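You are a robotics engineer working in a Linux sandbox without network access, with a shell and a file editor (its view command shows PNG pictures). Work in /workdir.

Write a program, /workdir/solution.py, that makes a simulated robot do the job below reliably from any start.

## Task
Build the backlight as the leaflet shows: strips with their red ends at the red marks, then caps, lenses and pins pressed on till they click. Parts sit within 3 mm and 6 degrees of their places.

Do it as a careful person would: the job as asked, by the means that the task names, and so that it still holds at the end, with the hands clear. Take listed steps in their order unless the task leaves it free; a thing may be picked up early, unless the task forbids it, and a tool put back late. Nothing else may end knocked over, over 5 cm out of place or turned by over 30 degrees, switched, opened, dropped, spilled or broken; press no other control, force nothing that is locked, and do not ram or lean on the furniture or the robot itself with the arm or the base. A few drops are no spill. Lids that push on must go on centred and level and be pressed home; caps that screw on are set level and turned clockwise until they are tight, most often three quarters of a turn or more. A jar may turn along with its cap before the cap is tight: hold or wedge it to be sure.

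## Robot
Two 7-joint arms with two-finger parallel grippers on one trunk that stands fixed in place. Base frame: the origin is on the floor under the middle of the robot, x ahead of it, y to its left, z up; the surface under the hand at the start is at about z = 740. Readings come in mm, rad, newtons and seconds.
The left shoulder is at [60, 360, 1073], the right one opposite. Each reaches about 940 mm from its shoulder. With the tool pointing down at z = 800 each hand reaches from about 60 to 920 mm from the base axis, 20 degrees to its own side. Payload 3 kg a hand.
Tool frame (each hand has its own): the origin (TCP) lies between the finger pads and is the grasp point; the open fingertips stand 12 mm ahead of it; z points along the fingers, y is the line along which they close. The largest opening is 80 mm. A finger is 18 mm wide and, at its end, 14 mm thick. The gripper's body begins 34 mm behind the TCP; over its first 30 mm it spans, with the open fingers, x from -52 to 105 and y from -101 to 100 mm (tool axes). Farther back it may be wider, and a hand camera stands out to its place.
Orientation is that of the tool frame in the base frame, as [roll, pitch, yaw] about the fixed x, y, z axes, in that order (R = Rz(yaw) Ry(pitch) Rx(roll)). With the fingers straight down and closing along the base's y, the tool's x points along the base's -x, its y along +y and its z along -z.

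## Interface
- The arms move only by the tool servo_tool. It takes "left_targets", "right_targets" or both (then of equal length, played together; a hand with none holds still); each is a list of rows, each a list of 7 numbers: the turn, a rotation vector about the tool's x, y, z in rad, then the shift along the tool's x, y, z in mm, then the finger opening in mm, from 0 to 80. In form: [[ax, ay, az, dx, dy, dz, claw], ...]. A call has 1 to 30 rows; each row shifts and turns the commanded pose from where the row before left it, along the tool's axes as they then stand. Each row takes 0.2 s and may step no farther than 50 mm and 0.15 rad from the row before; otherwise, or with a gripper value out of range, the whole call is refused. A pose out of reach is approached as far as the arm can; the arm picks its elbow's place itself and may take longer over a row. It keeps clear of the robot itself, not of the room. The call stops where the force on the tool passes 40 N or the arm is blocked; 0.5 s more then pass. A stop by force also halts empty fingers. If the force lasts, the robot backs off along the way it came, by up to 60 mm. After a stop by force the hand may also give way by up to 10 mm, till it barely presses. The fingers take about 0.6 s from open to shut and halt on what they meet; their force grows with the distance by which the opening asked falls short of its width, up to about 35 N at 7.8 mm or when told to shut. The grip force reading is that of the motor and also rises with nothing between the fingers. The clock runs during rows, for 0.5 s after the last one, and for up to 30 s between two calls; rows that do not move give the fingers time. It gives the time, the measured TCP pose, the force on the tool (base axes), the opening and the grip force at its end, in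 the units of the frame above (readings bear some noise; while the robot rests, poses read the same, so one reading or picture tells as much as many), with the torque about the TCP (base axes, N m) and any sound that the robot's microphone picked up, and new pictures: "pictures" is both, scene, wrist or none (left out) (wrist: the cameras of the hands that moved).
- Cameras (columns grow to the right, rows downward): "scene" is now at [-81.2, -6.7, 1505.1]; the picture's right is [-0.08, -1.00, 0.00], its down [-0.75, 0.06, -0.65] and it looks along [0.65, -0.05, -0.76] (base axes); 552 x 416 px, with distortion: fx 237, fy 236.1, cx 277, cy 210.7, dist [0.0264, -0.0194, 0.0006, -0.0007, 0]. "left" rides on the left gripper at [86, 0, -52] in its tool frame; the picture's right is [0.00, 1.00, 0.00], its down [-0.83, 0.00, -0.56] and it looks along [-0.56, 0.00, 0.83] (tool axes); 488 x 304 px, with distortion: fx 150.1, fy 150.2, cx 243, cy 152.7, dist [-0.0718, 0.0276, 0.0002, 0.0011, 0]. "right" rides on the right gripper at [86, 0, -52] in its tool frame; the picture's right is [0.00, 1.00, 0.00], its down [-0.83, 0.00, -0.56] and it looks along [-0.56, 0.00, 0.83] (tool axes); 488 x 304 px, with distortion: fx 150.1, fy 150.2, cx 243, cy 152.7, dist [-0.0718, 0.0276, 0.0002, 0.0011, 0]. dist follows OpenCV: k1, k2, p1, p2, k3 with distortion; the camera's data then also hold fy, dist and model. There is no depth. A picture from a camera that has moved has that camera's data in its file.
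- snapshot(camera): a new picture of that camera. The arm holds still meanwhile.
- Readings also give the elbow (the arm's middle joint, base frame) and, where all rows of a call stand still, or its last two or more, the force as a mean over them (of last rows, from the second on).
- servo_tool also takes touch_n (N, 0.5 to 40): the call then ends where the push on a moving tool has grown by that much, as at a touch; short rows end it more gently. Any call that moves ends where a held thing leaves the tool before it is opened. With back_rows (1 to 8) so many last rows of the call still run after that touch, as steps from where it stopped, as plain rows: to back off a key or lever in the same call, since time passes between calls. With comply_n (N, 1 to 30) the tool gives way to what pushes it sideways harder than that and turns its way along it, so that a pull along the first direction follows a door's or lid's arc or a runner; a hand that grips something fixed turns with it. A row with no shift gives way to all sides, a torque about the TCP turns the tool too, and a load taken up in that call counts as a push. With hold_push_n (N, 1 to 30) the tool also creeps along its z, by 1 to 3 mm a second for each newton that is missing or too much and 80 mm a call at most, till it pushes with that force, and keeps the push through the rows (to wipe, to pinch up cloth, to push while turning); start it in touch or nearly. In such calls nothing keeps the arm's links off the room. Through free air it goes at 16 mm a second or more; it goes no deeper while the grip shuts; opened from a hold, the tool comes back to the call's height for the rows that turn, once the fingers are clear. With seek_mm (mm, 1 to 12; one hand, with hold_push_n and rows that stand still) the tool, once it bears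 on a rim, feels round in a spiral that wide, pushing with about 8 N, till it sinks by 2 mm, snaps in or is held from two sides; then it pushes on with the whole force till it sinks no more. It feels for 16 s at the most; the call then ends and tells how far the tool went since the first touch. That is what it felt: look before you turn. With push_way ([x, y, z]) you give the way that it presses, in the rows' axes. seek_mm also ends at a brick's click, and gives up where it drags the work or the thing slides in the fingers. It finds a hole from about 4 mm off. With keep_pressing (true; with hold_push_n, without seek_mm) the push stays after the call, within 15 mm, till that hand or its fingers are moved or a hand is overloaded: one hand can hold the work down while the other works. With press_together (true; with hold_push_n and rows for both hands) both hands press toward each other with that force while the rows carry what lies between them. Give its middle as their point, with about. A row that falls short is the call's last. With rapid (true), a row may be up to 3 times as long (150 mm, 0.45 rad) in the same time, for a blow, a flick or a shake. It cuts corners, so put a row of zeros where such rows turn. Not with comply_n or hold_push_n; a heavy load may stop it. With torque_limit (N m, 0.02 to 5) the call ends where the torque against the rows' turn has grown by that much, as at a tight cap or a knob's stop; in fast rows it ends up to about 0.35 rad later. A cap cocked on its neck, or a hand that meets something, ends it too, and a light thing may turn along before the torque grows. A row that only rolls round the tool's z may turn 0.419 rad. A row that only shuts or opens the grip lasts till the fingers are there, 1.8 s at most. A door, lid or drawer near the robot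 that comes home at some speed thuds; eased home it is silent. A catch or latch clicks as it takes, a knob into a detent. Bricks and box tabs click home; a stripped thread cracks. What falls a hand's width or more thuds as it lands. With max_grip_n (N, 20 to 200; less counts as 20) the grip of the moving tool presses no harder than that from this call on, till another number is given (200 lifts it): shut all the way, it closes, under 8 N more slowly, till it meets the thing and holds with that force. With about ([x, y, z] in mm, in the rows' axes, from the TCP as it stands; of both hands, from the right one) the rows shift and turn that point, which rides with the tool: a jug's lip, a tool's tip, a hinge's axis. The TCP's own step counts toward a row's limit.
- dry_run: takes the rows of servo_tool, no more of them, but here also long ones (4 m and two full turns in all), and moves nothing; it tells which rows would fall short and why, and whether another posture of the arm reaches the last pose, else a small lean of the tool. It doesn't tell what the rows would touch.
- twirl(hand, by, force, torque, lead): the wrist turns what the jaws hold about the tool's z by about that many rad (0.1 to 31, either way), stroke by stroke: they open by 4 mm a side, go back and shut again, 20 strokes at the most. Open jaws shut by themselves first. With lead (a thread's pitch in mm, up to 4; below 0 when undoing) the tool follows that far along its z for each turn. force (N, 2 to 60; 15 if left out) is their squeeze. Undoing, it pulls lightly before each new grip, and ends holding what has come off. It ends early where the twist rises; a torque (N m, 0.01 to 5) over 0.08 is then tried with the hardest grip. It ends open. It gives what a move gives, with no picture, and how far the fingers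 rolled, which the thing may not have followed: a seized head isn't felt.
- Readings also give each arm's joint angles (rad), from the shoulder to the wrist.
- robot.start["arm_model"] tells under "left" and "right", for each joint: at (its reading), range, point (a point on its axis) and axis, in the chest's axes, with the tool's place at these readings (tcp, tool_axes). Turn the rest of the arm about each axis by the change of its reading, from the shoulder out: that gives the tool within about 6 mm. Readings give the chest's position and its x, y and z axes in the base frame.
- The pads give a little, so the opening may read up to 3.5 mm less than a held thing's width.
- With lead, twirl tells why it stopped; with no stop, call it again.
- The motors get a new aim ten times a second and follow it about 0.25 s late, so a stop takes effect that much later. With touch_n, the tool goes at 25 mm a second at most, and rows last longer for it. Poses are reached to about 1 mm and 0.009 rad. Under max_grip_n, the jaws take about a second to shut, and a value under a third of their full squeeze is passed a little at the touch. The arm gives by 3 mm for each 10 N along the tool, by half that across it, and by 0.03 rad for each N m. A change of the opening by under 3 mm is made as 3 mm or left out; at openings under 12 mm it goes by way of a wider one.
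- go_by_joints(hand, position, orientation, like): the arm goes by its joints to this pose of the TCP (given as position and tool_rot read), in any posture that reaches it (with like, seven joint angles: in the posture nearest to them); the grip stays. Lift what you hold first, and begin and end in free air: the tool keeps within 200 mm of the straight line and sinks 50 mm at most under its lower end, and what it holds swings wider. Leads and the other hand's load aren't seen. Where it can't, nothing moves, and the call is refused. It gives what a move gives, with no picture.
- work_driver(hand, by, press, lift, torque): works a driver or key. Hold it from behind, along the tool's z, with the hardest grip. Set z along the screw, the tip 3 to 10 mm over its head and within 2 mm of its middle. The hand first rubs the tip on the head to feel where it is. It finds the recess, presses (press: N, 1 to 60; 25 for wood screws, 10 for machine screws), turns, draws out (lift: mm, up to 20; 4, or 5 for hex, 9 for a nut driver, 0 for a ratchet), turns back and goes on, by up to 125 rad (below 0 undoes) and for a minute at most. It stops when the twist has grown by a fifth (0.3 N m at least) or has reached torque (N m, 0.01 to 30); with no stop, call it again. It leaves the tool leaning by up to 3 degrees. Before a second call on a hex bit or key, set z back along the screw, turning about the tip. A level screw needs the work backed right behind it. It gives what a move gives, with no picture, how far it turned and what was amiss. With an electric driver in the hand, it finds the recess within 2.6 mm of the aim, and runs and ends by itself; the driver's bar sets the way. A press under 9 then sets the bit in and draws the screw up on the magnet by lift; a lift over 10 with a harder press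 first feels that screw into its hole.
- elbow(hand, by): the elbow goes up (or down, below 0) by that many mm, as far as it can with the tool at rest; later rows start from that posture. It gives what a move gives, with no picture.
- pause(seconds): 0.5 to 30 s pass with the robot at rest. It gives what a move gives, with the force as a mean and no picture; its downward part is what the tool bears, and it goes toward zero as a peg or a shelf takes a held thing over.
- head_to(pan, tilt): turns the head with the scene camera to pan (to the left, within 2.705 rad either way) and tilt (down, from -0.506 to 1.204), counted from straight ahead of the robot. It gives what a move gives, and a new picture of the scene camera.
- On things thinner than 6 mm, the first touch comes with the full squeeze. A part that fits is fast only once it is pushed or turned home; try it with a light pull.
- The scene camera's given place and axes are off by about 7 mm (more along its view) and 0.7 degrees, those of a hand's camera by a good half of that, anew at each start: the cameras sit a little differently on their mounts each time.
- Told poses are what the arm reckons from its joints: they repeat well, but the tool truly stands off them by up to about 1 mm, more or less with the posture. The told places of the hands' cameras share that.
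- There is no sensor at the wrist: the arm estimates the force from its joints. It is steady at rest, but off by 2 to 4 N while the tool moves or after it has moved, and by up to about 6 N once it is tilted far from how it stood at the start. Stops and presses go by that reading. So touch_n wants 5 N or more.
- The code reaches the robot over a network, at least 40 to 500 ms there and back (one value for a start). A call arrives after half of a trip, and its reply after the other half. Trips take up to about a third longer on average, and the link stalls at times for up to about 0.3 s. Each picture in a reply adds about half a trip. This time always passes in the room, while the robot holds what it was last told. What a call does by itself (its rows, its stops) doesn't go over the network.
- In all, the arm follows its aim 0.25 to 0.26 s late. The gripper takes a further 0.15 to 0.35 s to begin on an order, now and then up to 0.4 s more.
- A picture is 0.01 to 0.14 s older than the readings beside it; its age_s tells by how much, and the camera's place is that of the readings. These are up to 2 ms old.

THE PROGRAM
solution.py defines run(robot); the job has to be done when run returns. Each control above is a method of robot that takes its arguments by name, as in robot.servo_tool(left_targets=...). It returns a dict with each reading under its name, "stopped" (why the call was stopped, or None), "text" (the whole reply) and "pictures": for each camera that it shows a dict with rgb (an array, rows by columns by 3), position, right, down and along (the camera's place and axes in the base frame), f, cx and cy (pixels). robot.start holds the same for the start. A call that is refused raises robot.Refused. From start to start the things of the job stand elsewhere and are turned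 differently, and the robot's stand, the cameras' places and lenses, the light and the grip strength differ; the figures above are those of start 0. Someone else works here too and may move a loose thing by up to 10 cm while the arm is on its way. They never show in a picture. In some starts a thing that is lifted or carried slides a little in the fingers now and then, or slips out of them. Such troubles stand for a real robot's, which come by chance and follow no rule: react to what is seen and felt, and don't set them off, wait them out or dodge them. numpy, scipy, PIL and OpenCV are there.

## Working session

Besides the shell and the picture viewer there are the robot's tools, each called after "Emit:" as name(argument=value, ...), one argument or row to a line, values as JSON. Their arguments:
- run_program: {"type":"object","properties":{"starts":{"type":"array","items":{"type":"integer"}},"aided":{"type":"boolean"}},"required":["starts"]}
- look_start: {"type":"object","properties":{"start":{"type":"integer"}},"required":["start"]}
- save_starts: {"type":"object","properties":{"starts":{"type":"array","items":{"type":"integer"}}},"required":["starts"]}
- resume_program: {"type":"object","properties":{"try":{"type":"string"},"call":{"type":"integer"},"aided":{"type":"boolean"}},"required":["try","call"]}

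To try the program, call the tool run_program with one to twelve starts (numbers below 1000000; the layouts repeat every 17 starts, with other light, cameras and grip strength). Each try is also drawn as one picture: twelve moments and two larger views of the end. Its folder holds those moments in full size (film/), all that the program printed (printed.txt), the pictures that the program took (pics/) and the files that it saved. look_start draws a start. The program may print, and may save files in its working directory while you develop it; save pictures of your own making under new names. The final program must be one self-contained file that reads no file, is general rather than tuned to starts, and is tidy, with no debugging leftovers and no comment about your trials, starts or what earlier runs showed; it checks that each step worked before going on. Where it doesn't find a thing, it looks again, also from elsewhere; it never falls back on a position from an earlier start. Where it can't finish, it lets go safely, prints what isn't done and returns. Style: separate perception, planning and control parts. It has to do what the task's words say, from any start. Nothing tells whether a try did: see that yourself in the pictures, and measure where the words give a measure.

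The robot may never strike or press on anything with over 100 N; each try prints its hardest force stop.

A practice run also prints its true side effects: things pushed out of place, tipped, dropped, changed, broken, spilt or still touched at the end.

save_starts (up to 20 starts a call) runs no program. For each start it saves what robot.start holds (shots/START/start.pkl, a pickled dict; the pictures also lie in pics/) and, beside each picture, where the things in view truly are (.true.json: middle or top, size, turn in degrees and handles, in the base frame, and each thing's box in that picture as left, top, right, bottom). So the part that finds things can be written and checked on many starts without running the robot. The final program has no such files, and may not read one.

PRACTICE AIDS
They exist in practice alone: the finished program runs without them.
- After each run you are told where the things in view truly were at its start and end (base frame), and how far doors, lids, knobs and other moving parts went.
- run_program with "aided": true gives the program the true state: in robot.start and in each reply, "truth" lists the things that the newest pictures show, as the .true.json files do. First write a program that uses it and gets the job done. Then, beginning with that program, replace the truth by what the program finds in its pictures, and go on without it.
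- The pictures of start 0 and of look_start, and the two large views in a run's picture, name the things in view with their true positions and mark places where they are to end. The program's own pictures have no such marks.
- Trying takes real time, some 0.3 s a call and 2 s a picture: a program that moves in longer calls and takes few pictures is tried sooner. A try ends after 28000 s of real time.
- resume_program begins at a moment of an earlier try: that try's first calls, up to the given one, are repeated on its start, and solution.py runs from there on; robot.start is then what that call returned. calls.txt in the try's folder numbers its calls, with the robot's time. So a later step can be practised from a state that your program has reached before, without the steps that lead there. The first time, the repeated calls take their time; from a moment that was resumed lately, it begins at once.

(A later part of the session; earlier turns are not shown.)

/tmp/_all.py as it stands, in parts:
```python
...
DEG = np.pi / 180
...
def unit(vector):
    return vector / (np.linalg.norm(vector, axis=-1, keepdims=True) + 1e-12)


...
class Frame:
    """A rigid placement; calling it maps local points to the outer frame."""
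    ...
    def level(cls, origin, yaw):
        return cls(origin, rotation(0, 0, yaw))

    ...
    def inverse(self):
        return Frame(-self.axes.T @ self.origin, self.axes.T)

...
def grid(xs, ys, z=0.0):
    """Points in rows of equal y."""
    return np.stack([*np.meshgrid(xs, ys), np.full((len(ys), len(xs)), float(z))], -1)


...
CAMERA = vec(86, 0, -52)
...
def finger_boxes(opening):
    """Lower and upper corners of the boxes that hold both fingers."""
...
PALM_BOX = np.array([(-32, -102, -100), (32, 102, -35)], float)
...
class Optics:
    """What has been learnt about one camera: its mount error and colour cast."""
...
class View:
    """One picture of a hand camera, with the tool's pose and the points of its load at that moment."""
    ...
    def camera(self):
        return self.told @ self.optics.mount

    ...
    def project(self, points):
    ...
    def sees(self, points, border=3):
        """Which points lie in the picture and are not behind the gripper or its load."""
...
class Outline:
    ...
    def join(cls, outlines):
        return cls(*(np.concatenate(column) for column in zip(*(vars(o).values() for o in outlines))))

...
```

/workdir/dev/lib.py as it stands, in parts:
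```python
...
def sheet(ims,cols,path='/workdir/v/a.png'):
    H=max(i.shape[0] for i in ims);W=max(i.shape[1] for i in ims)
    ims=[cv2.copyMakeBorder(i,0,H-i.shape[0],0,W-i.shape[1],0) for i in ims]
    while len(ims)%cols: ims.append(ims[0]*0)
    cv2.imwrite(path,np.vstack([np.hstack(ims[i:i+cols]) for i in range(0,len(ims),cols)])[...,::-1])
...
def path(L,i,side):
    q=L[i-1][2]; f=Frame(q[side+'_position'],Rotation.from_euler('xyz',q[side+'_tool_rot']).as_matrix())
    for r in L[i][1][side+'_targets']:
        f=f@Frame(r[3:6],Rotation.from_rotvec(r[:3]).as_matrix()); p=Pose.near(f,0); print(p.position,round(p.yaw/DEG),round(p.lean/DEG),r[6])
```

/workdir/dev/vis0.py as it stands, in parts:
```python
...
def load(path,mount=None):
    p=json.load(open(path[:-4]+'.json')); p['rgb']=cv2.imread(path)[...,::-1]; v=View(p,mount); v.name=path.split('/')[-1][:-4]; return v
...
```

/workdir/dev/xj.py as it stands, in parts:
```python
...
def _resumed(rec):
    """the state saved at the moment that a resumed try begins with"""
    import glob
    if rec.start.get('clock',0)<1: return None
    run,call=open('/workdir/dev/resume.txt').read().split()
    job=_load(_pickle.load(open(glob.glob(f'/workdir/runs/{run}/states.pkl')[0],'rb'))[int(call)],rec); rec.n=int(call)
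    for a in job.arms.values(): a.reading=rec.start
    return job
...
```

Emit:
run_program(
  starts=[102,103,104,105,106,107,108,109,110,111,112,113],
)

```text
start 102: the program ran to its end; ended at 866 s after 420 calls; force stops 2, the hardest at 40 N; side effects: none; picture: runs/024_start102/film.png
truly, at the start (base frame, mm): backlight chassis middle [563.0, -34.0, 750.0], turned 17.0 degrees; diode strip middle [673.0, -222.0, 762.0], turned 0.0 degrees; diode strip middle [673.0, -272.0, 762.0], turned 0.0 degrees; diode strip middle [673.0, -322.0, 762.0], turned 0.0 degrees; retaining cap middle [761.0, -405.0, 757.0], turned -107.0 degrees; retaining cap middle [707.0, -400.0, 757.0], turned -1.0 degrees; retaining cap middle [614.0, -530.0, 745.0], turned -27.0 degrees; retaining cap middle [496.0, -370.0, 745.0], turned 28.0 degrees; retaining cap middle [562.0, -460.0, 745.0], turned -83.0 degrees; diode lens middle [690.0, 357.0, 744.0], turned -50.0 degrees; diode lens middle [791.0, 376.0, 744.0], turned -75.0 degrees; diode lens middle [805.0, 232.0, 744.0], turned 5.0 degrees; diode lens middle [746.0, 380.0, 744.0], turned 30.0 degrees; diode lens middle [701.0, 270.0, 756.0], turned -90.0 degrees; diode lens middle [701.0, 228.0, 756.0], turned -90.0 degrees; diode lens middle [535.0, 255.0, 744.0], turned 78.0 degrees
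truly, at the end (base frame, mm): backlight chassis middle [564.0, -32.0, 750.0], turned 17.0 degrees; diode strip middle [547.0, 25.0, 755.0], turned 17.0 degrees; diode strip middle [564.0, -32.0, 755.0], turned 17.0 degrees; diode strip middle [582.0, -90.0, 755.0], turned 17.0 degrees; retaining cap middle [694.0, 6.0, 759.0], turned -137.0 degrees; retaining cap middle [469.0, -124.0, 759.0], turned 75.0 degrees; retaining cap middle [676.0, 64.0, 759.0], turned -27.0 degrees; retaining cap middle [451.0, -66.0, 759.0], turned 75.0 degrees; retaining cap middle [434.0, -9.0, 759.0], turned 43.0 degrees; retaining cap middle [711.0, -51.0, 759.0], turned -130.0 degrees; diode lens middle [505.0, -113.0, 757.0], turned 10.0 degrees; diode lens middle [470.0, 2.0, 757.0], turned -134.0 degrees; diode lens middle [547.0, 25.0, 757.0], turned -25.0 degrees; diode lens middle [488.0, -55.0, 757.0], turned -180.0 degrees; diode lens middle [582.0, -90.0, 757.0], turned -135.0 degrees; diode lens middle [641.0, -9.0, 757.0], turned -89.0 degrees
Trying again: the lens did not click.
The backlight is built.

start 103: the program ran to its end; ended at 1041 s after 494 calls; force stops 1, the hardest at 40 N; side effects: none; picture: runs/024_start103/film.png
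truly, at the start (base frame, mm): backlight chassis middle [501.0, -53.0, 750.0], turned 11.0 degrees; diode strip middle [673.0, -222.0, 762.0], turned 0.0 degrees; diode strip middle [673.0, -272.0, 762.0], turned 0.0 degrees; diode strip middle [673.0, -322.0, 762.0], turned 0.0 degrees; retaining cap middle [780.0, -390.0, 745.0], turned -160.0 degrees; retaining cap middle [739.0, -506.0, 745.0], turned -44.0 degrees; retaining cap middle [676.0, -381.0, 757.0], turned -91.0 degrees; retaining cap middle [551.0, -495.0, 745.0], turned 125.0 degrees; retaining cap middle [499.0, -395.0, 745.0], turned -49.0 degrees; retaining cap middle [593.0, -547.0, 745.0], turned -174.0 degrees; diode lens middle [815.0, 360.0, 744.0], turned -74.0 degrees; diode lens middle [756.0, 177.0, 756.0], turned -124.0 degrees; diode lens middle [892.0, 254.0, 744.0], turned -84.0 degrees; diode lens middle [658.0, 426.0, 744.0], turned -85.0 degrees; diode lens middle [718.0, 203.0, 756.0], turned -124.0 degrees; diode lens middle [696.0, 130.0, 749.0], turned 142.0 degrees
truly, at the end (base frame, mm): backlight chassis middle [506.0, -53.0, 750.0], turned 12.0 degrees; diode strip middle [494.0, 5.0, 755.0], turned 12.0 degrees; diode strip middle [506.0, -54.0, 755.0], turned 12.0 degrees; diode strip middle [518.0, -112.0, 755.0], turned 12.0 degrees; retaining cap middle [626.0, 32.0, 759.0], turned -44.0 degrees; retaining cap middle [402.0, -136.0, 759.0], turned 62.0 degrees; retaining cap middle [650.0, -85.0, 759.0], turned -105.0 degrees; retaining cap middle [378.0, -18.0, 759.0], turned 162.0 degrees; retaining cap middle [638.0, -27.0, 759.0], turned -51.0 degrees; retaining cap middle [390.0, -77.0, 759.0], turned -68.0 degrees; diode lens middle [494.0, 5.0, 757.0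], turned -141.0 degrees; diode lens middle [596.0, -96.0, 757.0], turned 160.0 degrees; diode lens middle [427.0, -70.0, 757.0], turned 173.0 degrees; diode lens middle [439.0, -128.0, 757.0], turned -86.0 degrees; diode lens middle [572.0, 21.0, 757.0], turned -123.0 degrees; diode lens middle [416.0, -11.0, 757.0], turned -150.0 degrees
Trying again: the lens did not click.
The backlight is built.

start 104: the program ran to its end; ended at 955 s after 435 calls; force stops 2, the hardest at 40 N; side effects: none; picture: runs/024_start104/film.png
truly, at the start (base frame, mm): backlight chassis middle [694.0, -14.0, 750.0], turned 89.0 degrees; diode strip middle [673.0, -222.0, 762.0], turned 0.0 degrees; diode strip middle [673.0, -272.0, 762.0], turned 0.0 degrees; diode strip middle [673.0, -322.0, 762.0], turned 0.0 degrees; retaining cap middle [868.0, -377.0, 745.0], turned -68.0 degrees; retaining cap middle [805.0, -494.0, 745.0], turned -99.0 degrees; retaining cap middle [663.0, -364.0, 757.0], turned 111.0 degrees; retaining cap middle [681.0, -462.0, 745.0], turned 157.0 degrees; retaining cap middle [622.0, -399.0, 757.0], turned -72.0 degrees; retaining cap middle [704.0, -488.0, 745.0], turned -65.0 degrees; diode lens middle [819.0, 251.0, 744.0], turned 179.0 degrees; diode lens middle [812.0, 190.0, 744.0], turned 23.0 degrees; diode lens middle [770.0, 187.0, 744.0], turned -18.0 degrees; diode lens middle [701.0, 312.0, 756.0], turned -90.0 degrees; diode lens middle [733.0, 276.0, 756.0], turned 81.0 degrees; diode lens middle [701.0, 228.0, 756.0], turned -90.0 degrees
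truly, at the end (base frame, mm): backlight chassis middle [696.0, -12.0, 750.0], turned 89.0 degrees; diode strip middle [636.0, -11.0, 755.0], turned 89.0 degrees; diode strip middle [696.0, -12.0, 755.0], turned 89.0 degrees; diode strip middle [756.0, -13.0, 755.0], turned 89.0 degrees; retaining cap middle [699.0, 123.0, 759.0], turned -38.0 degrees; retaining cap middle [759.0, 122.0, 759.0], turned -110.0 degrees; retaining cap middle [639.0, 124.0, 759.0], turned 112.0 degrees; retaining cap middle [634.0, -129.0, 759.0], turned 32.0 degrees; retaining cap middle [754.0, -131.0, 759.0], turned 108.0 degrees; retaining cap middle [694.0, -130.0, 759.0], turned 130.0 degrees; diode lens middle [694.0, -92.0, 757.0], turned 28.0 degrees; diode lens middle [636.0, -11.0, 757.0], turned 23.0 degrees; diode lens middle [696.0, -12.0, 757.0], turned -18.0 degrees; diode lens middle [756.0, -13.0, 757.0], turned -89.0 degrees; diode lens middle [698.0, 68.0, 757.0], turned 81.0 degrees; diode lens middle [635.0, -91.0, 757.0], turned -90.0 degrees
Trying again: no loose cap is in sight.
Trying again: no loose cap is in sight.
The backlight is built.

start 105: the program ran to its end; ended at 1430 s after 571 calls; force stops 2, the hardest at 40 N; side effects: none; picture: runs/024_start105/film.png
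truly, at the start (base frame, mm): backlight chassis middle [607.0, 89.0, 750.0], turned -87.0 degrees; diode strip middle [673.0, -122.0, 762.0], turned 0.0 degrees; diode strip middle [673.0, -172.0, 762.0], turned 0.0 degrees; diode strip middle [673.0, -222.0, 762.0], turned 0.0 degrees; retaining cap middle [612.0, -320.0, 757.0], turned 69.0 degrees; retaining cap middle [570.0, -339.0, 757.0], turned 123.0 degrees; retaining cap middle [702.0, -288.0, 745.0], turned 49.0 degrees; retaining cap middle [523.0, -375.0, 745.0], turned 45.0 degrees; diode lens middle [800.0, 455.0, 744.0], turned 155.0 degrees; diode lens middle [747.0, 370.0, 756.0], turned -90.0 degrees; diode lens middle [781.0, 237.0, 744.0], turned 87.0 degrees; diode lens middle [691.0, 461.0, 744.0], turned 90.0 degrees; diode lens middle [701.0, 370.0, 756.0], turned -90.0 degrees; diode lens middle [701.0, 328.0, 756.0], turned -90.0 degrees; diode lens middle [522.0, 376.0, 744.0], turned 33.0 degrees; diode lens middle [642.0, 376.0, 756.0], turned 31.0 degrees
truly, at the end (base frame, mm): backlight chassis middle [604.0, 88.0, 750.0], turned -89.0 degrees; diode strip middle [544.0, 87.0, 755.0], turned -89.0 degrees; diode strip middle [604.0, 87.0, 755.0], turned -89.0 degrees; diode strip middle [664.0, 89.0, 755.0], turned -89.0 degrees; retaining cap middle [601.0, 206.0, 759.0], turned 140.0 degrees; retaining cap middle [541.0, 204.0, 759.0], turned 62.0 degrees; retaining cap middle [547.0, -49.0, 759.0], turned 66.0 degrees; retaining cap middle [607.0, -47.0, 759.0], turned 101.0 degrees; retaining cap middle [667.0, -46.0, 759.0], turned 48.0 degrees; retaining cap middle [661.0, 207.0, 759.0], turned 50.0 degrees; diode lens middle [546.0, 7.0, 757.0], turned -163.0 degrees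; diode lens middle [603.0, 167.0, 757.0], turned -89.0 degrees; diode lens middle [664.0, 89.0, 757.0], turned 89.0 degrees; diode lens middle [544.0, 87.0, 757.0], turned 56.0 degrees; diode lens middle [604.0, 87.0, 757.0], turned -89.0 degrees; diode lens middle [666.0, 9.0, 757.0], turned -89.0 degrees
Trying again: the lens did not click.
The backlight is built.

start 106: the program ran to its end; ended at 1038 s after 484 calls; force stops 2, the hardest at 41 N; side effects: none; picture: runs/024_start106/film.png
truly, at the start (base frame, mm): backlight chassis middle [641.0, -55.0, 750.0], turned -96.0 degrees; diode strip middle [759.0, -277.0, 762.0], turned -3.0 degrees; diode strip middle [756.0, -326.0, 762.0], turned -3.0 degrees; diode strip middle [754.0, -376.0, 762.0], turned -3.0 degrees; retaining cap middle [710.0, -454.0, 757.0], turned -90.0 degrees; retaining cap middle [808.0, -478.0, 745.0], turned -37.0 degrees; retaining cap middle [648.0, -458.0, 757.0], turned -77.0 degrees; retaining cap middle [598.0, -505.0, 745.0], turned -82.0 degrees; diode lens middle [845.0, 276.0, 744.0], turned -173.0 degrees; diode lens middle [731.0, 262.0, 756.0], turned 22.0 degrees; diode lens middle [751.0, 220.0, 756.0], turned -90.0 degrees; diode lens middle [751.0, 178.0, 756.0], turned -90.0 degrees; diode lens middle [655.0, 342.0, 744.0], turned 80.0 degrees; diode lens middle [705.0, 220.0, 756.0], turned -90.0 degrees; diode lens middle [688.0, 181.0, 756.0], turned 127.0 degrees; support pin middle [507.0, 190.0, 746.0], turned 108.0 degrees
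truly, at the end (base frame, mm): backlight chassis middle [642.0, -58.0, 750.0], turned -96.0 degrees; diode strip middle [583.0, -52.0, 755.0], turned -96.0 degrees; diode strip middle [643.0, -59.0, 755.0], turned -96.0 degrees; diode strip middle [702.0, -64.0, 755.0], turned -96.0 degrees; retaining cap middle [569.0, -186.0, 759.0], turned -86.0 degrees; retaining cap middle [714.0, 53.0, 759.0], turned 159.0 degrees; retaining cap middle [595.0, 65.0, 759.0], turned -90.0 degrees; retaining cap middle [628.0, -193.0, 759.0], turned -20.0 degrees; retaining cap middle [655.0, 59.0, 759.0], turned -76.0 degrees; retaining cap middle [688.0, -199.0, 759.0], turned 153.0 degrees; diode lens middle [634.0, -138.0, 757.0], turned -129.0 degrees; diode lens middle [575.0, -132.0, 757.0], turned 13.0 degrees; diode lens middle [702.0, -64.0, 757.0], turned -85.0 degrees; diode lens middle [583.0, -52.0, 757.0], turned -158.0 degrees; diode lens middle [591.0, 27.0, 757.0], turned -88.0 degrees; diode lens middle [651.0, 21.0, 757.0], turned -90.0 degrees
Trying again: a lens is not where it was.
The backlight is built.

start 107: the program ran to its end; ended at 966 s after 407 calls; force stops 0; side effects: none; picture: runs/024_start107/film.png
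truly, at the start (base frame, mm): backlight chassis middle [614.0, -8.0, 750.0], turned -93.0 degrees; diode strip middle [731.0, -236.0, 762.0], turned 0.0 degrees; diode strip middle [731.0, -286.0, 762.0], turned 0.0 degrees; diode strip middle [731.0, -336.0, 762.0], turned 0.0 degrees; retaining cap middle [830.0, -478.0, 745.0], turned 90.0 degrees; retaining cap middle [557.0, -383.0, 757.0], turned -162.0 degrees; retaining cap middle [786.0, -482.0, 745.0], turned 99.0 degrees; retaining cap middle [494.0, -384.0, 757.0], turned -96.0 degrees; retaining cap middle [613.0, -514.0, 745.0], turned -142.0 degrees; diode lens middle [804.0, 295.0, 744.0], turned -111.0 degrees; diode lens middle [742.0, 299.0, 756.0], turned -91.0 degrees; diode lens middle [758.0, 23.0, 744.0], turned -90.0 degrees; diode lens middle [697.0, 342.0, 756.0], turned -91.0 degrees; diode lens middle [696.0, 300.0, 756.0], turned -91.0 degrees; diode lens middle [683.0, 238.0, 756.0], turned 58.0 degrees; diode lens middle [651.0, 343.0, 756.0], turned -91.0 degrees
truly, at the end (base frame, mm): backlight chassis middle [617.0, -6.0, 750.0], turned -94.0 degrees; diode strip middle [557.0, -2.0, 755.0], turned -94.0 degrees; diode strip middle [617.0, -6.0, 755.0], turned -94.0 degrees; diode strip middle [677.0, -11.0, 755.0], turned -94.0 degrees; retaining cap middle [685.0, 107.0, 759.0], turned 173.0 degrees; retaining cap middle [607.0, -141.0, 759.0], turned 121.0 degrees; retaining cap middle [626.0, 111.0, 759.0], turned -164.0 degrees; retaining cap middle [566.0, 116.0, 759.0], turned 93.0 degrees; retaining cap middle [548.0, -137.0, 759.0], turned -52.0 degrees; retaining cap middle [667.0, -145.0, 759.0], turned 87.0 degrees; diode lens middle [557.0, -2.0, 757.0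], turned -112.0 degrees; diode lens middle [611.0, -86.0, 757.0], turned 148.0 degrees; diode lens middle [677.0, -11.0, 757.0], turned -90.0 degrees; diode lens middle [563.0, 77.0, 757.0], turned 164.0 degrees; diode lens middle [671.0, -90.0, 757.0], turned -151.0 degrees; diode lens middle [683.0, 69.0, 757.0], turned 58.0 degrees
The backlight is built.

start 108: the program ran to its end; ended at 1078 s after 457 calls; force stops 1, the hardest at 40 N; side effects: none; picture: runs/024_start108/film.png
truly, at the start (base frame, mm): backlight chassis middle [570.0, -6.0, 750.0], turned -28.0 degrees; diode strip middle [661.0, -217.0, 762.0], turned 2.0 degrees; diode strip middle [663.0, -267.0, 762.0], turned 2.0 degrees; diode strip middle [664.0, -317.0, 762.0], turned 2.0 degrees; retaining cap middle [681.0, -411.0, 757.0], turned 95.0 degrees; retaining cap middle [640.0, -541.0, 745.0], turned -115.0 degrees; retaining cap middle [641.0, -386.0, 757.0], turned -81.0 degrees; retaining cap middle [773.0, -410.0, 745.0], turned -158.0 degrees; retaining cap middle [555.0, -381.0, 745.0], turned -51.0 degrees; retaining cap middle [509.0, -473.0, 745.0], turned 121.0 degrees; diode lens middle [796.0, 302.0, 744.0], turned -43.0 degrees; diode lens middle [815.0, 237.0, 744.0], turned -47.0 degrees; diode lens middle [799.0, 369.0, 744.0], turned 139.0 degrees; diode lens middle [701.0, 270.0, 756.0], turned -90.0 degrees; diode lens middle [701.0, 228.0, 756.0], turned -90.0 degrees; diode lens middle [622.0, 404.0, 744.0], turned 61.0 degrees
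truly, at the end (base frame, mm): backlight chassis middle [573.0, -8.0, 750.0], turned -28.0 degrees; diode strip middle [602.0, 44.0, 755.0], turned -28.0 degrees; diode strip middle [573.0, -8.0, 755.0], turned -28.0 degrees; diode strip middle [545.0, -61.0, 755.0], turned -28.0 degrees; retaining cap middle [720.0, -20.0, 759.0], turned 13.0 degrees; retaining cap middle [440.0, -5.0, 759.0], turned 153.0 degrees; retaining cap middle [497.0, 100.0, 759.0], turned -53.0 degrees; retaining cap middle [691.0, -72.0, 759.0], turned 134.0 degrees; retaining cap middle [469.0, 48.0, 759.0], turned -52.0 degrees; retaining cap middle [663.0, -125.0, 759.0], turned 76.0 degrees; diode lens middle [474.0, -23.0, 757.0], turned -127.0 degrees; diode lens middle [545.0, -61.0, 757.0], turned -42.0 degrees; diode lens middle [615.0, -99.0, 757.0], turned -46.0 degrees; diode lens middle [503.0, 30.0, 757.0], turned 75.0 degrees; diode lens middle [531.0, 82.0, 757.0], turned 150.0 degrees; diode lens middle [672.0, 7.0, 757.0], turned -90.0 degrees
Trying again: the left hand lost its load.
Trying again: the left hand lost its load.
The backlight is built.

start 109: the program ran to its end; ended at 859 s after 403 calls; force stops 1, the hardest at 40 N; side effects: none; picture: runs/024_start109/film.png
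truly, at the start (base frame, mm): backlight chassis middle [532.0, -157.0, 750.0], turned 174.0 degrees; diode strip middle [720.0, -326.0, 762.0], turned -1.0 degrees; diode strip middle [719.0, -376.0, 762.0], turned -1.0 degrees; diode strip middle [718.0, -426.0, 762.0], turned -1.0 degrees; retaining cap middle [776.0, -504.0, 745.0], turned 76.0 degrees; retaining cap middle [672.0, -480.0, 757.0], turned -92.0 degrees; retaining cap middle [656.0, -527.0, 757.0], turned 124.0 degrees; diode lens middle [819.0, 230.0, 744.0], turned 129.0 degrees; diode lens middle [734.0, 216.0, 756.0], turned 18.0 degrees; diode lens middle [748.0, 15.0, 744.0], turned -62.0 degrees; diode lens middle [681.0, 293.0, 744.0], turned -52.0 degrees; diode lens middle [692.0, 196.0, 756.0], turned -92.0 degrees; diode lens middle [691.0, 154.0, 756.0], turned -92.0 degrees; diode lens middle [666.0, 247.0, 756.0], turned -168.0 degrees; diode lens middle [640.0, 210.0, 756.0], turned 156.0 degrees; diode lens middle [685.0, 93.0, 744.0], turned -4.0 degrees
truly, at the end (base frame, mm): backlight chassis middle [532.0, -156.0, 750.0], turned 174.0 degrees; diode strip middle [539.0, -97.0, 755.0], turned 174.0 degrees; diode strip middle [533.0, -157.0, 755.0], turned 174.0 degrees; diode strip middle [526.0, -216.0, 755.0], turned 174.0 degrees; retaining cap middle [398.0, -142.0, 759.0], turned -164.0 degrees; retaining cap middle [392.0, -202.0, 759.0], turned 14.0 degrees; retaining cap middle [656.0, -109.0, 759.0], turned -91.0 degrees; retaining cap middle [643.0, -229.0, 759.0], turned 92.0 degrees; retaining cap middle [650.0, -169.0, 759.0], turned -161.0 degrees; retaining cap middle [404.0, -82.0, 759.0], turned 28.0 degrees; diode lens middle [526.0, -216.0, 757.0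], turned 24.0 degrees; diode lens middle [460.0, -88.0, 757.0], turned 3.0 degrees; diode lens middle [606.0, -224.0, 757.0], turned -46.0 degrees; diode lens middle [446.0, -207.0, 757.0], turned -47.0 degrees; diode lens middle [612.0, -165.0, 757.0], turned -92.0 degrees; diode lens middle [539.0, -97.0, 757.0], turned -92.0 degrees
Trying again: the left hand lost its load.
The backlight is built.

start 110: the program ran to its end; ended at 1296 s after 553 calls; force stops 1, the hardest at 40 N; side effects: none; picture: runs/024_start110/film.png
truly, at the start (base frame, mm): backlight chassis middle [620.0, 20.0, 750.0], turned 8.0 degrees; diode strip middle [576.0, -161.0, 762.0], turned 4.0 degrees; diode strip middle [579.0, -211.0, 762.0], turned 4.0 degrees; diode strip middle [582.0, -261.0, 762.0], turned 4.0 degrees; retaining cap middle [684.0, -421.0, 745.0], turned -143.0 degrees; retaining cap middle [596.0, -358.0, 757.0], turned -123.0 degrees; retaining cap middle [586.0, -403.0, 757.0], turned 148.0 degrees; retaining cap middle [558.0, -333.0, 757.0], turned -123.0 degrees; retaining cap middle [533.0, -484.0, 745.0], turned -155.0 degrees; diode lens middle [644.0, 436.0, 744.0], turned -24.0 degrees; diode lens middle [766.0, 267.0, 756.0], turned -87.0 degrees; diode lens middle [768.0, 225.0, 756.0], turned -87.0 degrees; diode lens middle [717.0, 306.0, 756.0], turned -87.0 degrees; diode lens middle [720.0, 264.0, 756.0], turned -87.0 degrees; diode lens middle [722.0, 222.0, 756.0], turned -87.0 degrees; diode lens middle [690.0, 399.0, 744.0], turned -40.0 degrees
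truly, at the end (base frame, mm): backlight chassis middle [615.0, 18.0, 750.0], turned 8.0 degrees; diode strip middle [606.0, 78.0, 755.0], turned 8.0 degrees; diode strip middle [615.0, 18.0, 755.0], turned 8.0 degrees; diode strip middle [623.0, -41.0, 755.0], turned 8.0 degrees; retaining cap middle [490.0, 61.0, 759.0], turned -136.0 degrees; retaining cap middle [748.0, 37.0, 759.0], turned 134.0 degrees; retaining cap middle [498.0, 2.0, 759.0], turned -78.0 degrees; retaining cap middle [506.0, -58.0, 759.0], turned -141.0 degrees; retaining cap middle [757.0, -23.0, 759.0], turned -124.0 degrees; retaining cap middle [740.0, 96.0, 759.0], turned 100.0 degrees; diode lens middle [544.0, -52.0, 757.0], turned -113.0 degrees; diode lens middle [694.0, 29.0, 757.0], turned -116.0 degrees; diode lens middle [615.0, 18.0, 757.0], turned -117.0 degrees; diode lens middle [623.0, -41.0, 757.0], turned -131.0 degrees; diode lens middle [527.0, 66.0, 757.0], turned -75.0 degrees; diode lens middle [606.0, 78.0, 757.0], turned -86.0 degrees
Trying again: the cap did not click.
Trying again: the left hand lost its load.
The backlight is built.

start 111: the program ran to its end; ended at 1267 s after 540 calls; force stops 5, the hardest at 43 N; side effects: none; picture: runs/024_start111/film.png
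truly, at the start (base frame, mm): backlight chassis middle [608.0, -80.0, 750.0], turned 2.0 degrees; diode strip middle [552.0, -246.0, 762.0], turned 3.0 degrees; diode strip middle [555.0, -296.0, 762.0], turned 3.0 degrees; diode strip middle [557.0, -346.0, 762.0], turned 3.0 degrees; retaining cap middle [794.0, -422.0, 757.0], turned -69.0 degrees; retaining cap middle [729.0, -563.0, 745.0], turned 30.0 degrees; retaining cap middle [748.0, -409.0, 757.0], turned -118.0 degrees; retaining cap middle [540.0, -561.0, 745.0], turned -18.0 degrees; retaining cap middle [514.0, -433.0, 745.0], turned -12.0 degrees; retaining cap middle [537.0, -476.0, 745.0], turned 26.0 degrees; diode lens middle [764.0, 347.0, 744.0], turned -152.0 degrees; diode lens middle [747.0, 220.0, 756.0], turned -90.0 degrees; diode lens middle [737.0, 110.0, 744.0], turned -56.0 degrees; diode lens middle [701.0, 262.0, 756.0], turned -90.0 degrees; diode lens middle [701.0, 220.0, 756.0], turned -90.0 degrees; diode lens middle [723.0, 163.0, 756.0], turned -121.0 degrees
truly, at the end (base frame, mm): backlight chassis middle [610.0, -79.0, 750.0], turned 2.0 degrees; diode strip middle [608.0, -19.0, 755.0], turned 2.0 degrees; diode strip middle [610.0, -80.0, 755.0], turned 2.0 degrees; diode strip middle [612.0, -140.0, 755.0], turned 2.0 degrees; retaining cap middle [743.0, -15.0, 759.0], turned 51.0 degrees; retaining cap middle [494.0, -143.0, 759.0], turned 118.0 degrees; retaining cap middle [745.0, -75.0, 759.0], turned -149.0 degrees; retaining cap middle [490.0, -23.0, 759.0], turned -2.0 degrees; retaining cap middle [747.0, -135.0, 759.0], turned -28.0 degrees; retaining cap middle [492.0, -83.0, 759.0], turned 49.0 degrees; diode lens middle [692.0, -137.0, 757.0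], turned 103.0 degrees; diode lens middle [532.0, -142.0, 757.0], turned -90.0 degrees; diode lens middle [688.0, -16.0, 757.0], turned -55.0 degrees; diode lens middle [528.0, -22.0, 757.0], turned -167.0 degrees; diode lens middle [690.0, -77.0, 757.0], turned -121.0 degrees; diode lens middle [608.0, -19.0, 757.0], turned -137.0 degrees
Trying again: a cap is not where it was.
Trying again: the lens did not click.
The backlight is built.

start 112: the program ran to its end; ended at 898 s after 424 calls; force stops 1, the hardest at 40 N; side effects: none; picture: runs/024_start112/film.png
truly, at the start (base frame, mm): backlight chassis middle [654.0, 39.0, 750.0], turned -27.0 degrees; diode strip middle [694.0, -176.0, 762.0], turned -1.0 degrees; diode strip middle [693.0, -226.0, 762.0], turned -1.0 degrees; diode strip middle [691.0, -276.0, 762.0], turned -1.0 degrees; retaining cap middle [694.0, -368.0, 745.0], turned 104.0 degrees; retaining cap middle [708.0, -432.0, 745.0], turned -139.0 degrees; diode lens middle [639.0, 487.0, 744.0], turned 137.0 degrees; diode lens middle [759.0, 346.0, 756.0], turned 160.0 degrees; diode lens middle [775.0, 272.0, 756.0], turned -89.0 degrees; diode lens middle [747.0, 473.0, 744.0], turned 90.0 degrees; diode lens middle [728.0, 313.0, 756.0], turned -89.0 degrees; diode lens middle [729.0, 271.0, 756.0], turned -89.0 degrees; diode lens middle [664.0, 400.0, 744.0], turned -175.0 degrees; diode lens middle [633.0, 343.0, 756.0], turned 168.0 degrees; diode lens middle [683.0, 271.0, 756.0], turned -89.0 degrees; support pin middle [659.0, 438.0, 746.0], turned 110.0 degrees
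truly, at the end (base frame, mm): backlight chassis middle [655.0, 39.0, 750.0], turned -27.0 degrees; diode strip middle [682.0, 92.0, 755.0], turned -27.0 degrees; diode strip middle [655.0, 39.0, 755.0], turned -27.0 degrees; diode strip middle [628.0, -15.0, 755.0], turned -27.0 degrees; retaining cap middle [577.0, 145.0, 759.0], turned 38.0 degrees; retaining cap middle [749.0, -76.0, 759.0], turned 93.0 degrees; retaining cap middle [550.0, 92.0, 759.0], turned 172.0 degrees; retaining cap middle [803.0, 31.0, 759.0], turned -68.0 degrees; retaining cap middle [776.0, -22.0, 759.0], turned -52.0 degrees; retaining cap middle [523.0, 38.0, 759.0], turned -19.0 degrees; diode lens middle [584.0, 75.0, 757.0], turned 47.0 degrees; diode lens middle [699.0, -51.0, 757.0], turned 160.0 degrees; diode lens middle [655.0, 39.0, 757.0], turned -164.0 degrees; diode lens middle [557.0, 22.0, 757.0], turned 15.0 degrees; diode lens middle [727.0, 3.0, 757.0], turned -150.0 degrees; diode lens middle [754.0, 56.0, 757.0], turned -89.0 degrees
Trying again: the right hand lost its load.
Trying again: a cap is not where it was.
The backlight is built.

start 113: the program ran to its end; ended at 1005 s after 427 calls; force stops 1, the hardest at 40 N; side effects: none; picture: runs/024_start113/film.png
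truly, at the start (base frame, mm): backlight chassis middle [636.0, -151.0, 750.0], turned 173.0 degrees; diode strip middle [662.0, -314.0, 762.0], turned 3.0 degrees; diode strip middle [665.0, -364.0, 762.0], turned 3.0 degrees; diode strip middle [667.0, -414.0, 762.0], turned 3.0 degrees; retaining cap middle [877.0, -433.0, 745.0], turned -118.0 degrees; retaining cap middle [770.0, -489.0, 745.0], turned -142.0 degrees; retaining cap middle [542.0, -597.0, 745.0], turned -127.0 degrees; diode lens middle [815.0, 257.0, 756.0], turned -100.0 degrees; diode lens middle [805.0, 218.0, 756.0], turned -79.0 degrees; diode lens middle [714.0, 93.0, 744.0], turned -90.0 degrees; diode lens middle [752.0, 251.0, 756.0], turned -79.0 degrees; diode lens middle [757.0, 160.0, 756.0], turned -133.0 degrees; diode lens middle [762.0, 11.0, 744.0], turned -23.0 degrees; diode lens middle [707.0, 242.0, 756.0], turned -79.0 degrees; diode lens middle [714.0, 201.0, 756.0], turned -79.0 degrees; diode lens middle [707.0, 33.0, 744.0], turned 176.0 degrees
truly, at the end (base frame, mm): backlight chassis middle [635.0, -152.0, 750.0], turned 173.0 degrees; diode strip middle [642.0, -93.0, 755.0], turned 173.0 degrees; diode strip middle [635.0, -152.0, 755.0], turned 173.0 degrees; diode strip middle [628.0, -212.0, 755.0], turned 173.0 degrees; retaining cap middle [494.0, -196.0, 759.0], turned 45.0 degrees; retaining cap middle [501.0, -136.0, 759.0], turned 105.0 degrees; retaining cap middle [508.0, -77.0, 759.0], turned -23.0 degrees; diode lens middle [707.0, -221.0, 757.0], turned -115.0 degrees; diode lens middle [548.0, -203.0, 757.0], turned -80.0 degrees; diode lens middle [563.0, -84.0, 757.0], turned 179.0 degrees; diode lens middle [722.0, -102.0, 757.0],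 turned 41.0 degrees; diode lens middle [555.0, -143.0, 757.0], turned 2.0 degrees; diode lens middle [635.0, -152.0, 757.0], turned -22.0 degrees; diode lens middle [628.0, -212.0, 757.0], turned -168.0 degrees; diode lens middle [714.0, -161.0, 757.0], turned -35.0 degrees; diode lens middle [642.0, -93.0, 757.0], turned 174.0 degrees
The backlight is built.
```

```bash
cd /workdir; cat > dev/endview.py <<'E'
"""endview.py run start:x,y,yaw ... : plan views of the chassis from each run's last pictures"""
import sys; sys.path.insert(0,'/workdir/dev')
from lib import *
import os
def view(png):
    p=json.load(open(png[:-3]+'json')); p['rgb']=cv2.imread(png)[...,::-1]
    v=View(p,Optics(),Frame((0,0,5000)),80); v.gripper_boxes=[]; return v
ims=[]
for a in sys.argv[2:]:
    s,c=a.split(':'); x,y,yaw=map(float,c.split(','))
    ch=Frame.level((x,y,740),yaw*DEG)
    P=sorted([f for f in glob.glob(f'/workdir/runs/{sys.argv[1]}_start{s}/pics/*.png') if 'scene' not in f],key=lambda f:int(os.path.basename(f).split('_')[0]))
    v=view(P[-1]); k=1.75
    pts=ch(grid(np.arange(-180,180,1/k),-np.arange(-110,110,1/k),17))
    im=cv2.remap(v.rgb,*np.moveaxis(v.project(pts).astype(np.float32),-1,0),cv2.INTER_CUBIC).clip(0,255).astype(np.uint8)
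    cv2.putText(im,f'{s} {os.path.basename(P[-1])}',(4,14),0,.5,(255,255,0),1)
    ims.append(im)
sheet(ims,2)
E
python3 dev/endview.py 024 102:564,-32,17 103:506,-53,12 104:696,-12,89 105:604,88,-89 106:642,-58,-96 107:617,-6,-94; cp v/a.png v/b.png; python3 dev/endview.py 024 108:573,-8,-28 109:532,-156,174 110:615,18,8 111:610,-79,2 112:655,39,-27 113:635,-152,173
```

```text
(no output)
```

View /workdir/v/b.png

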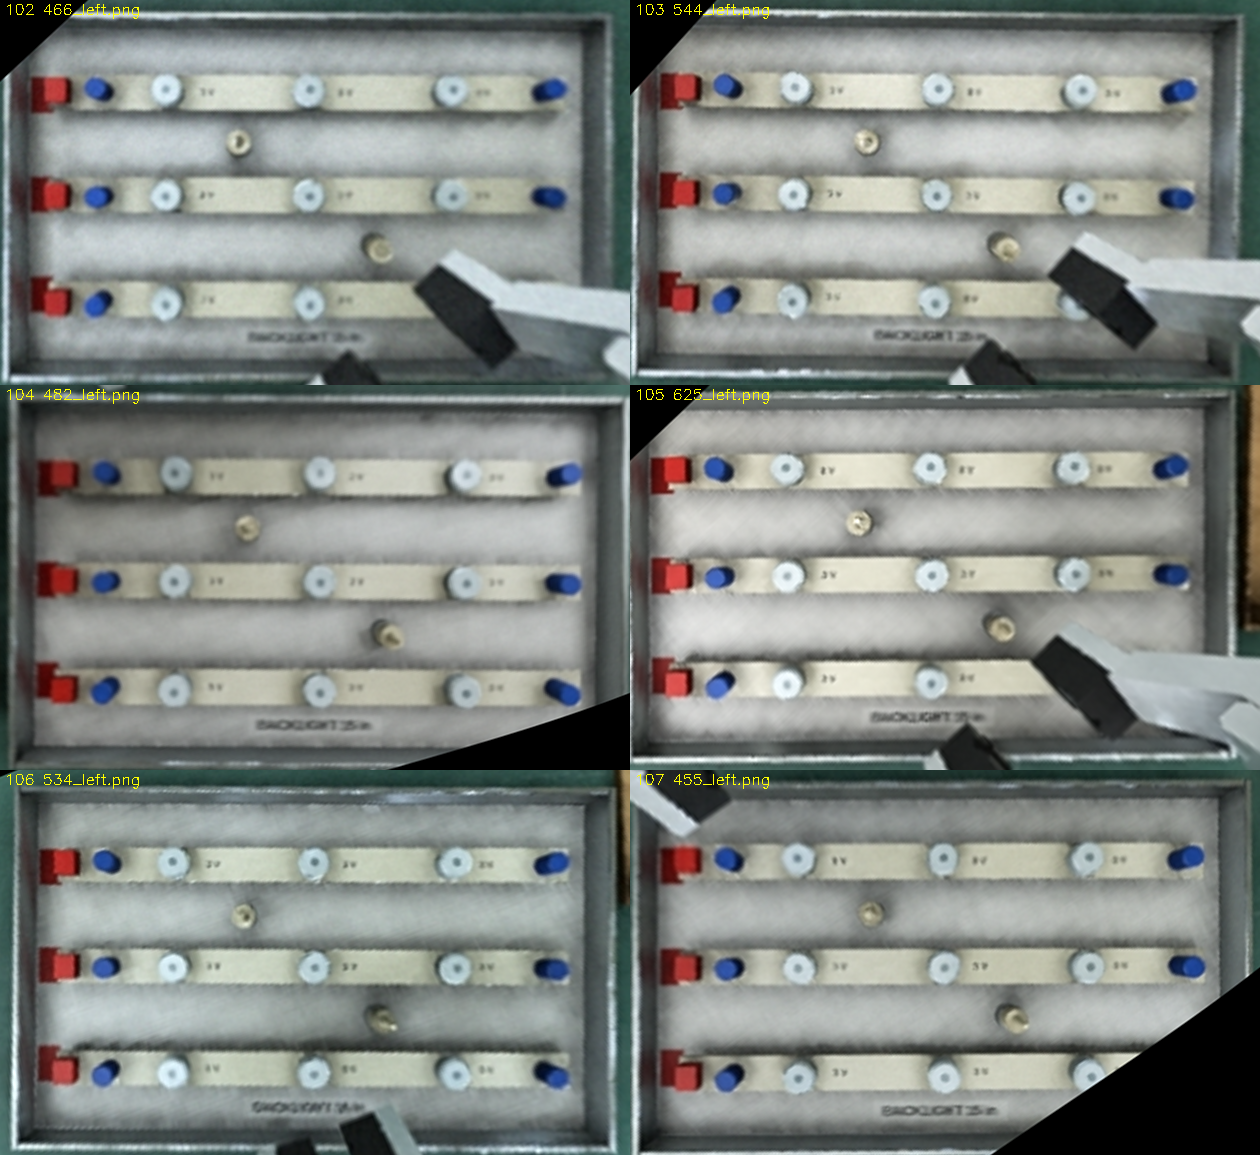

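View /workdir/v/a.png

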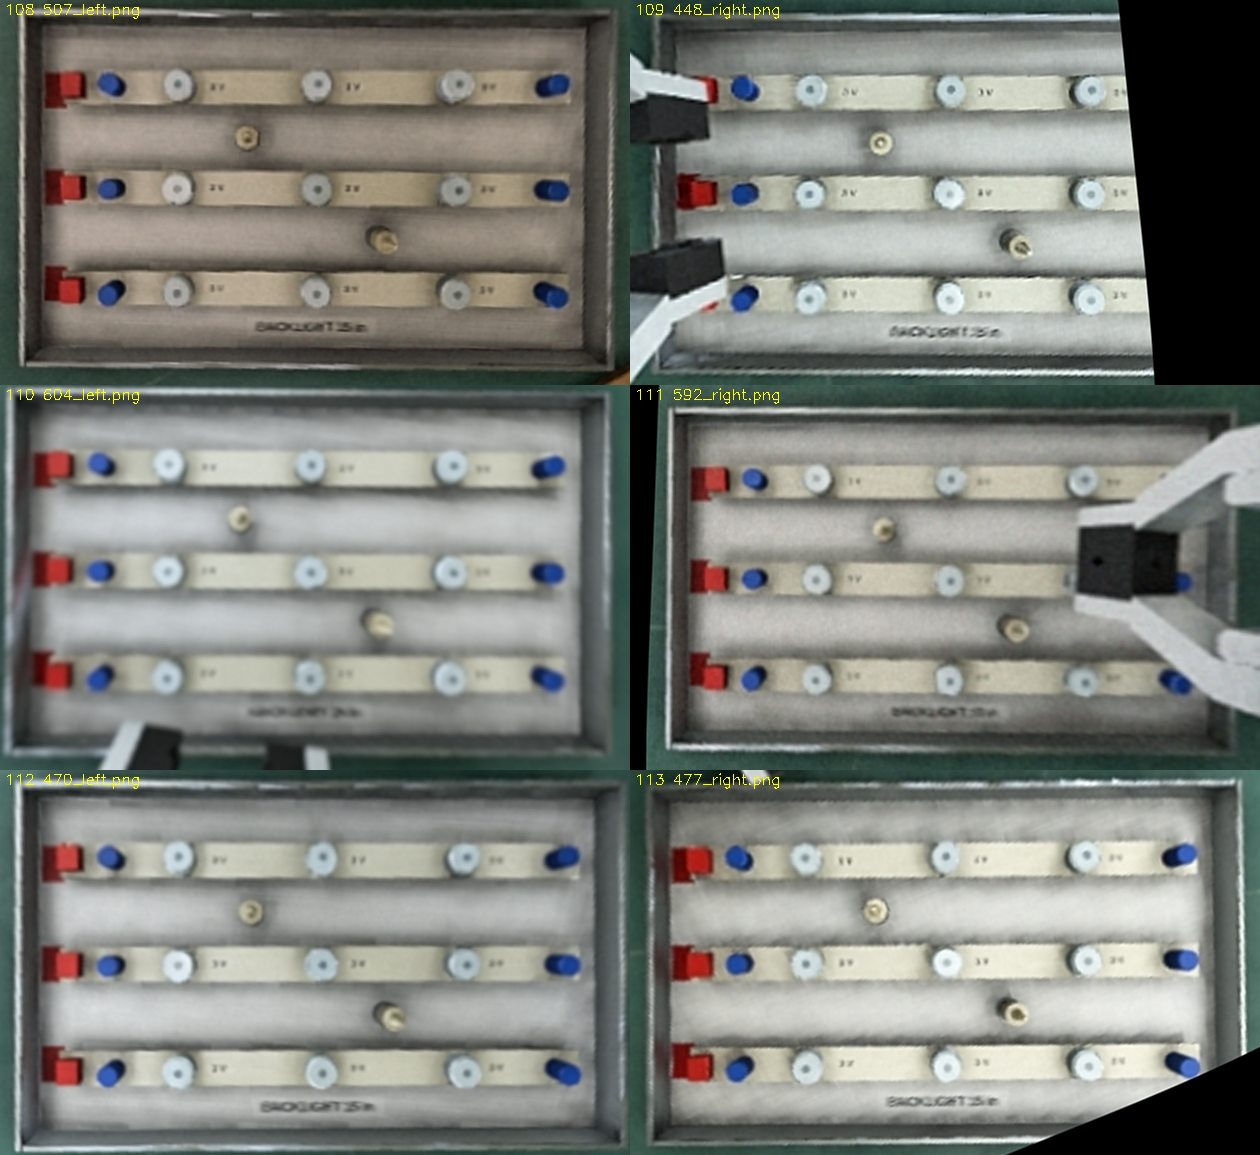

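```bash
cd /workdir; cat > dev/endview.py <<'E'
"""endview.py run start:x,y,yaw ... : plan of the chassis, each spot from the latest picture that shows it past the gripper"""
import sys; sys.path.insert(0,'/workdir/dev')
from lib import *
import os
CAM=Frame(CAMERA,np.array([[0,1,0],[-.829,0,-.559],[-.559,0,.829]]).T)
def view(png):
    p=json.load(open(png[:-3]+'json')); p['rgb']=cv2.imread(png)[...,::-1]
    v=View(p,Optics(),Frame(),80); v.tool=v.told@CAM.inverse()
    v.gripper_boxes=[b for o in (0,25,50) for b in finger_boxes(o)]+[PALM_BOX]; return v
ims=[]
for a in sys.argv[2:]:
    s,c=a.split(':'); x,y,yaw=map(float,c.split(','))
    ch=Frame.level((x,y,740),yaw*DEG); k=1.2
    P=sorted([f for f in glob.glob(f'/workdir/runs/{sys.argv[1]}_start{s}/pics/*.png') if 'scene' not in f],key=lambda f:-int(os.path.basename(f).split('_')[0]))
    pts=ch(grid(np.arange(-176,176,1/k),-np.arange(-104,104,1/k),17)); im=np.zeros((*pts.shape[:2],3),np.uint8); todo=np.ones(pts.shape[:2],bool); used=[]
    for f in P[:45]:
        v=view(f); ok=todo&v.sees(pts)&(unit(v.camera.origin-pts)[...,2]>.55)
        if ok.sum()<600 or v.camera.origin[2]<880: continue
        im[ok]=cv2.remap(v.rgb,*np.moveaxis(v.project(pts).astype(np.float32),-1,0),cv2.INTER_CUBIC).clip(0,255)[ok]; todo&=~ok; used.append(os.path.basename(f).split('_')[0])
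    cv2.putText(im,f'{s}: '+' '.join(used),(4,12),0,.45,(255,255,0),1)
    ims.append(im)
sheet(ims,3)
E
python3 dev/endview.py 024 102:564,-32,17 103:506,-53,12 105:604,88,-89 107:617,-6,-94 109:532,-156,174 111:610,-79,2
```

```text
(no output)
```

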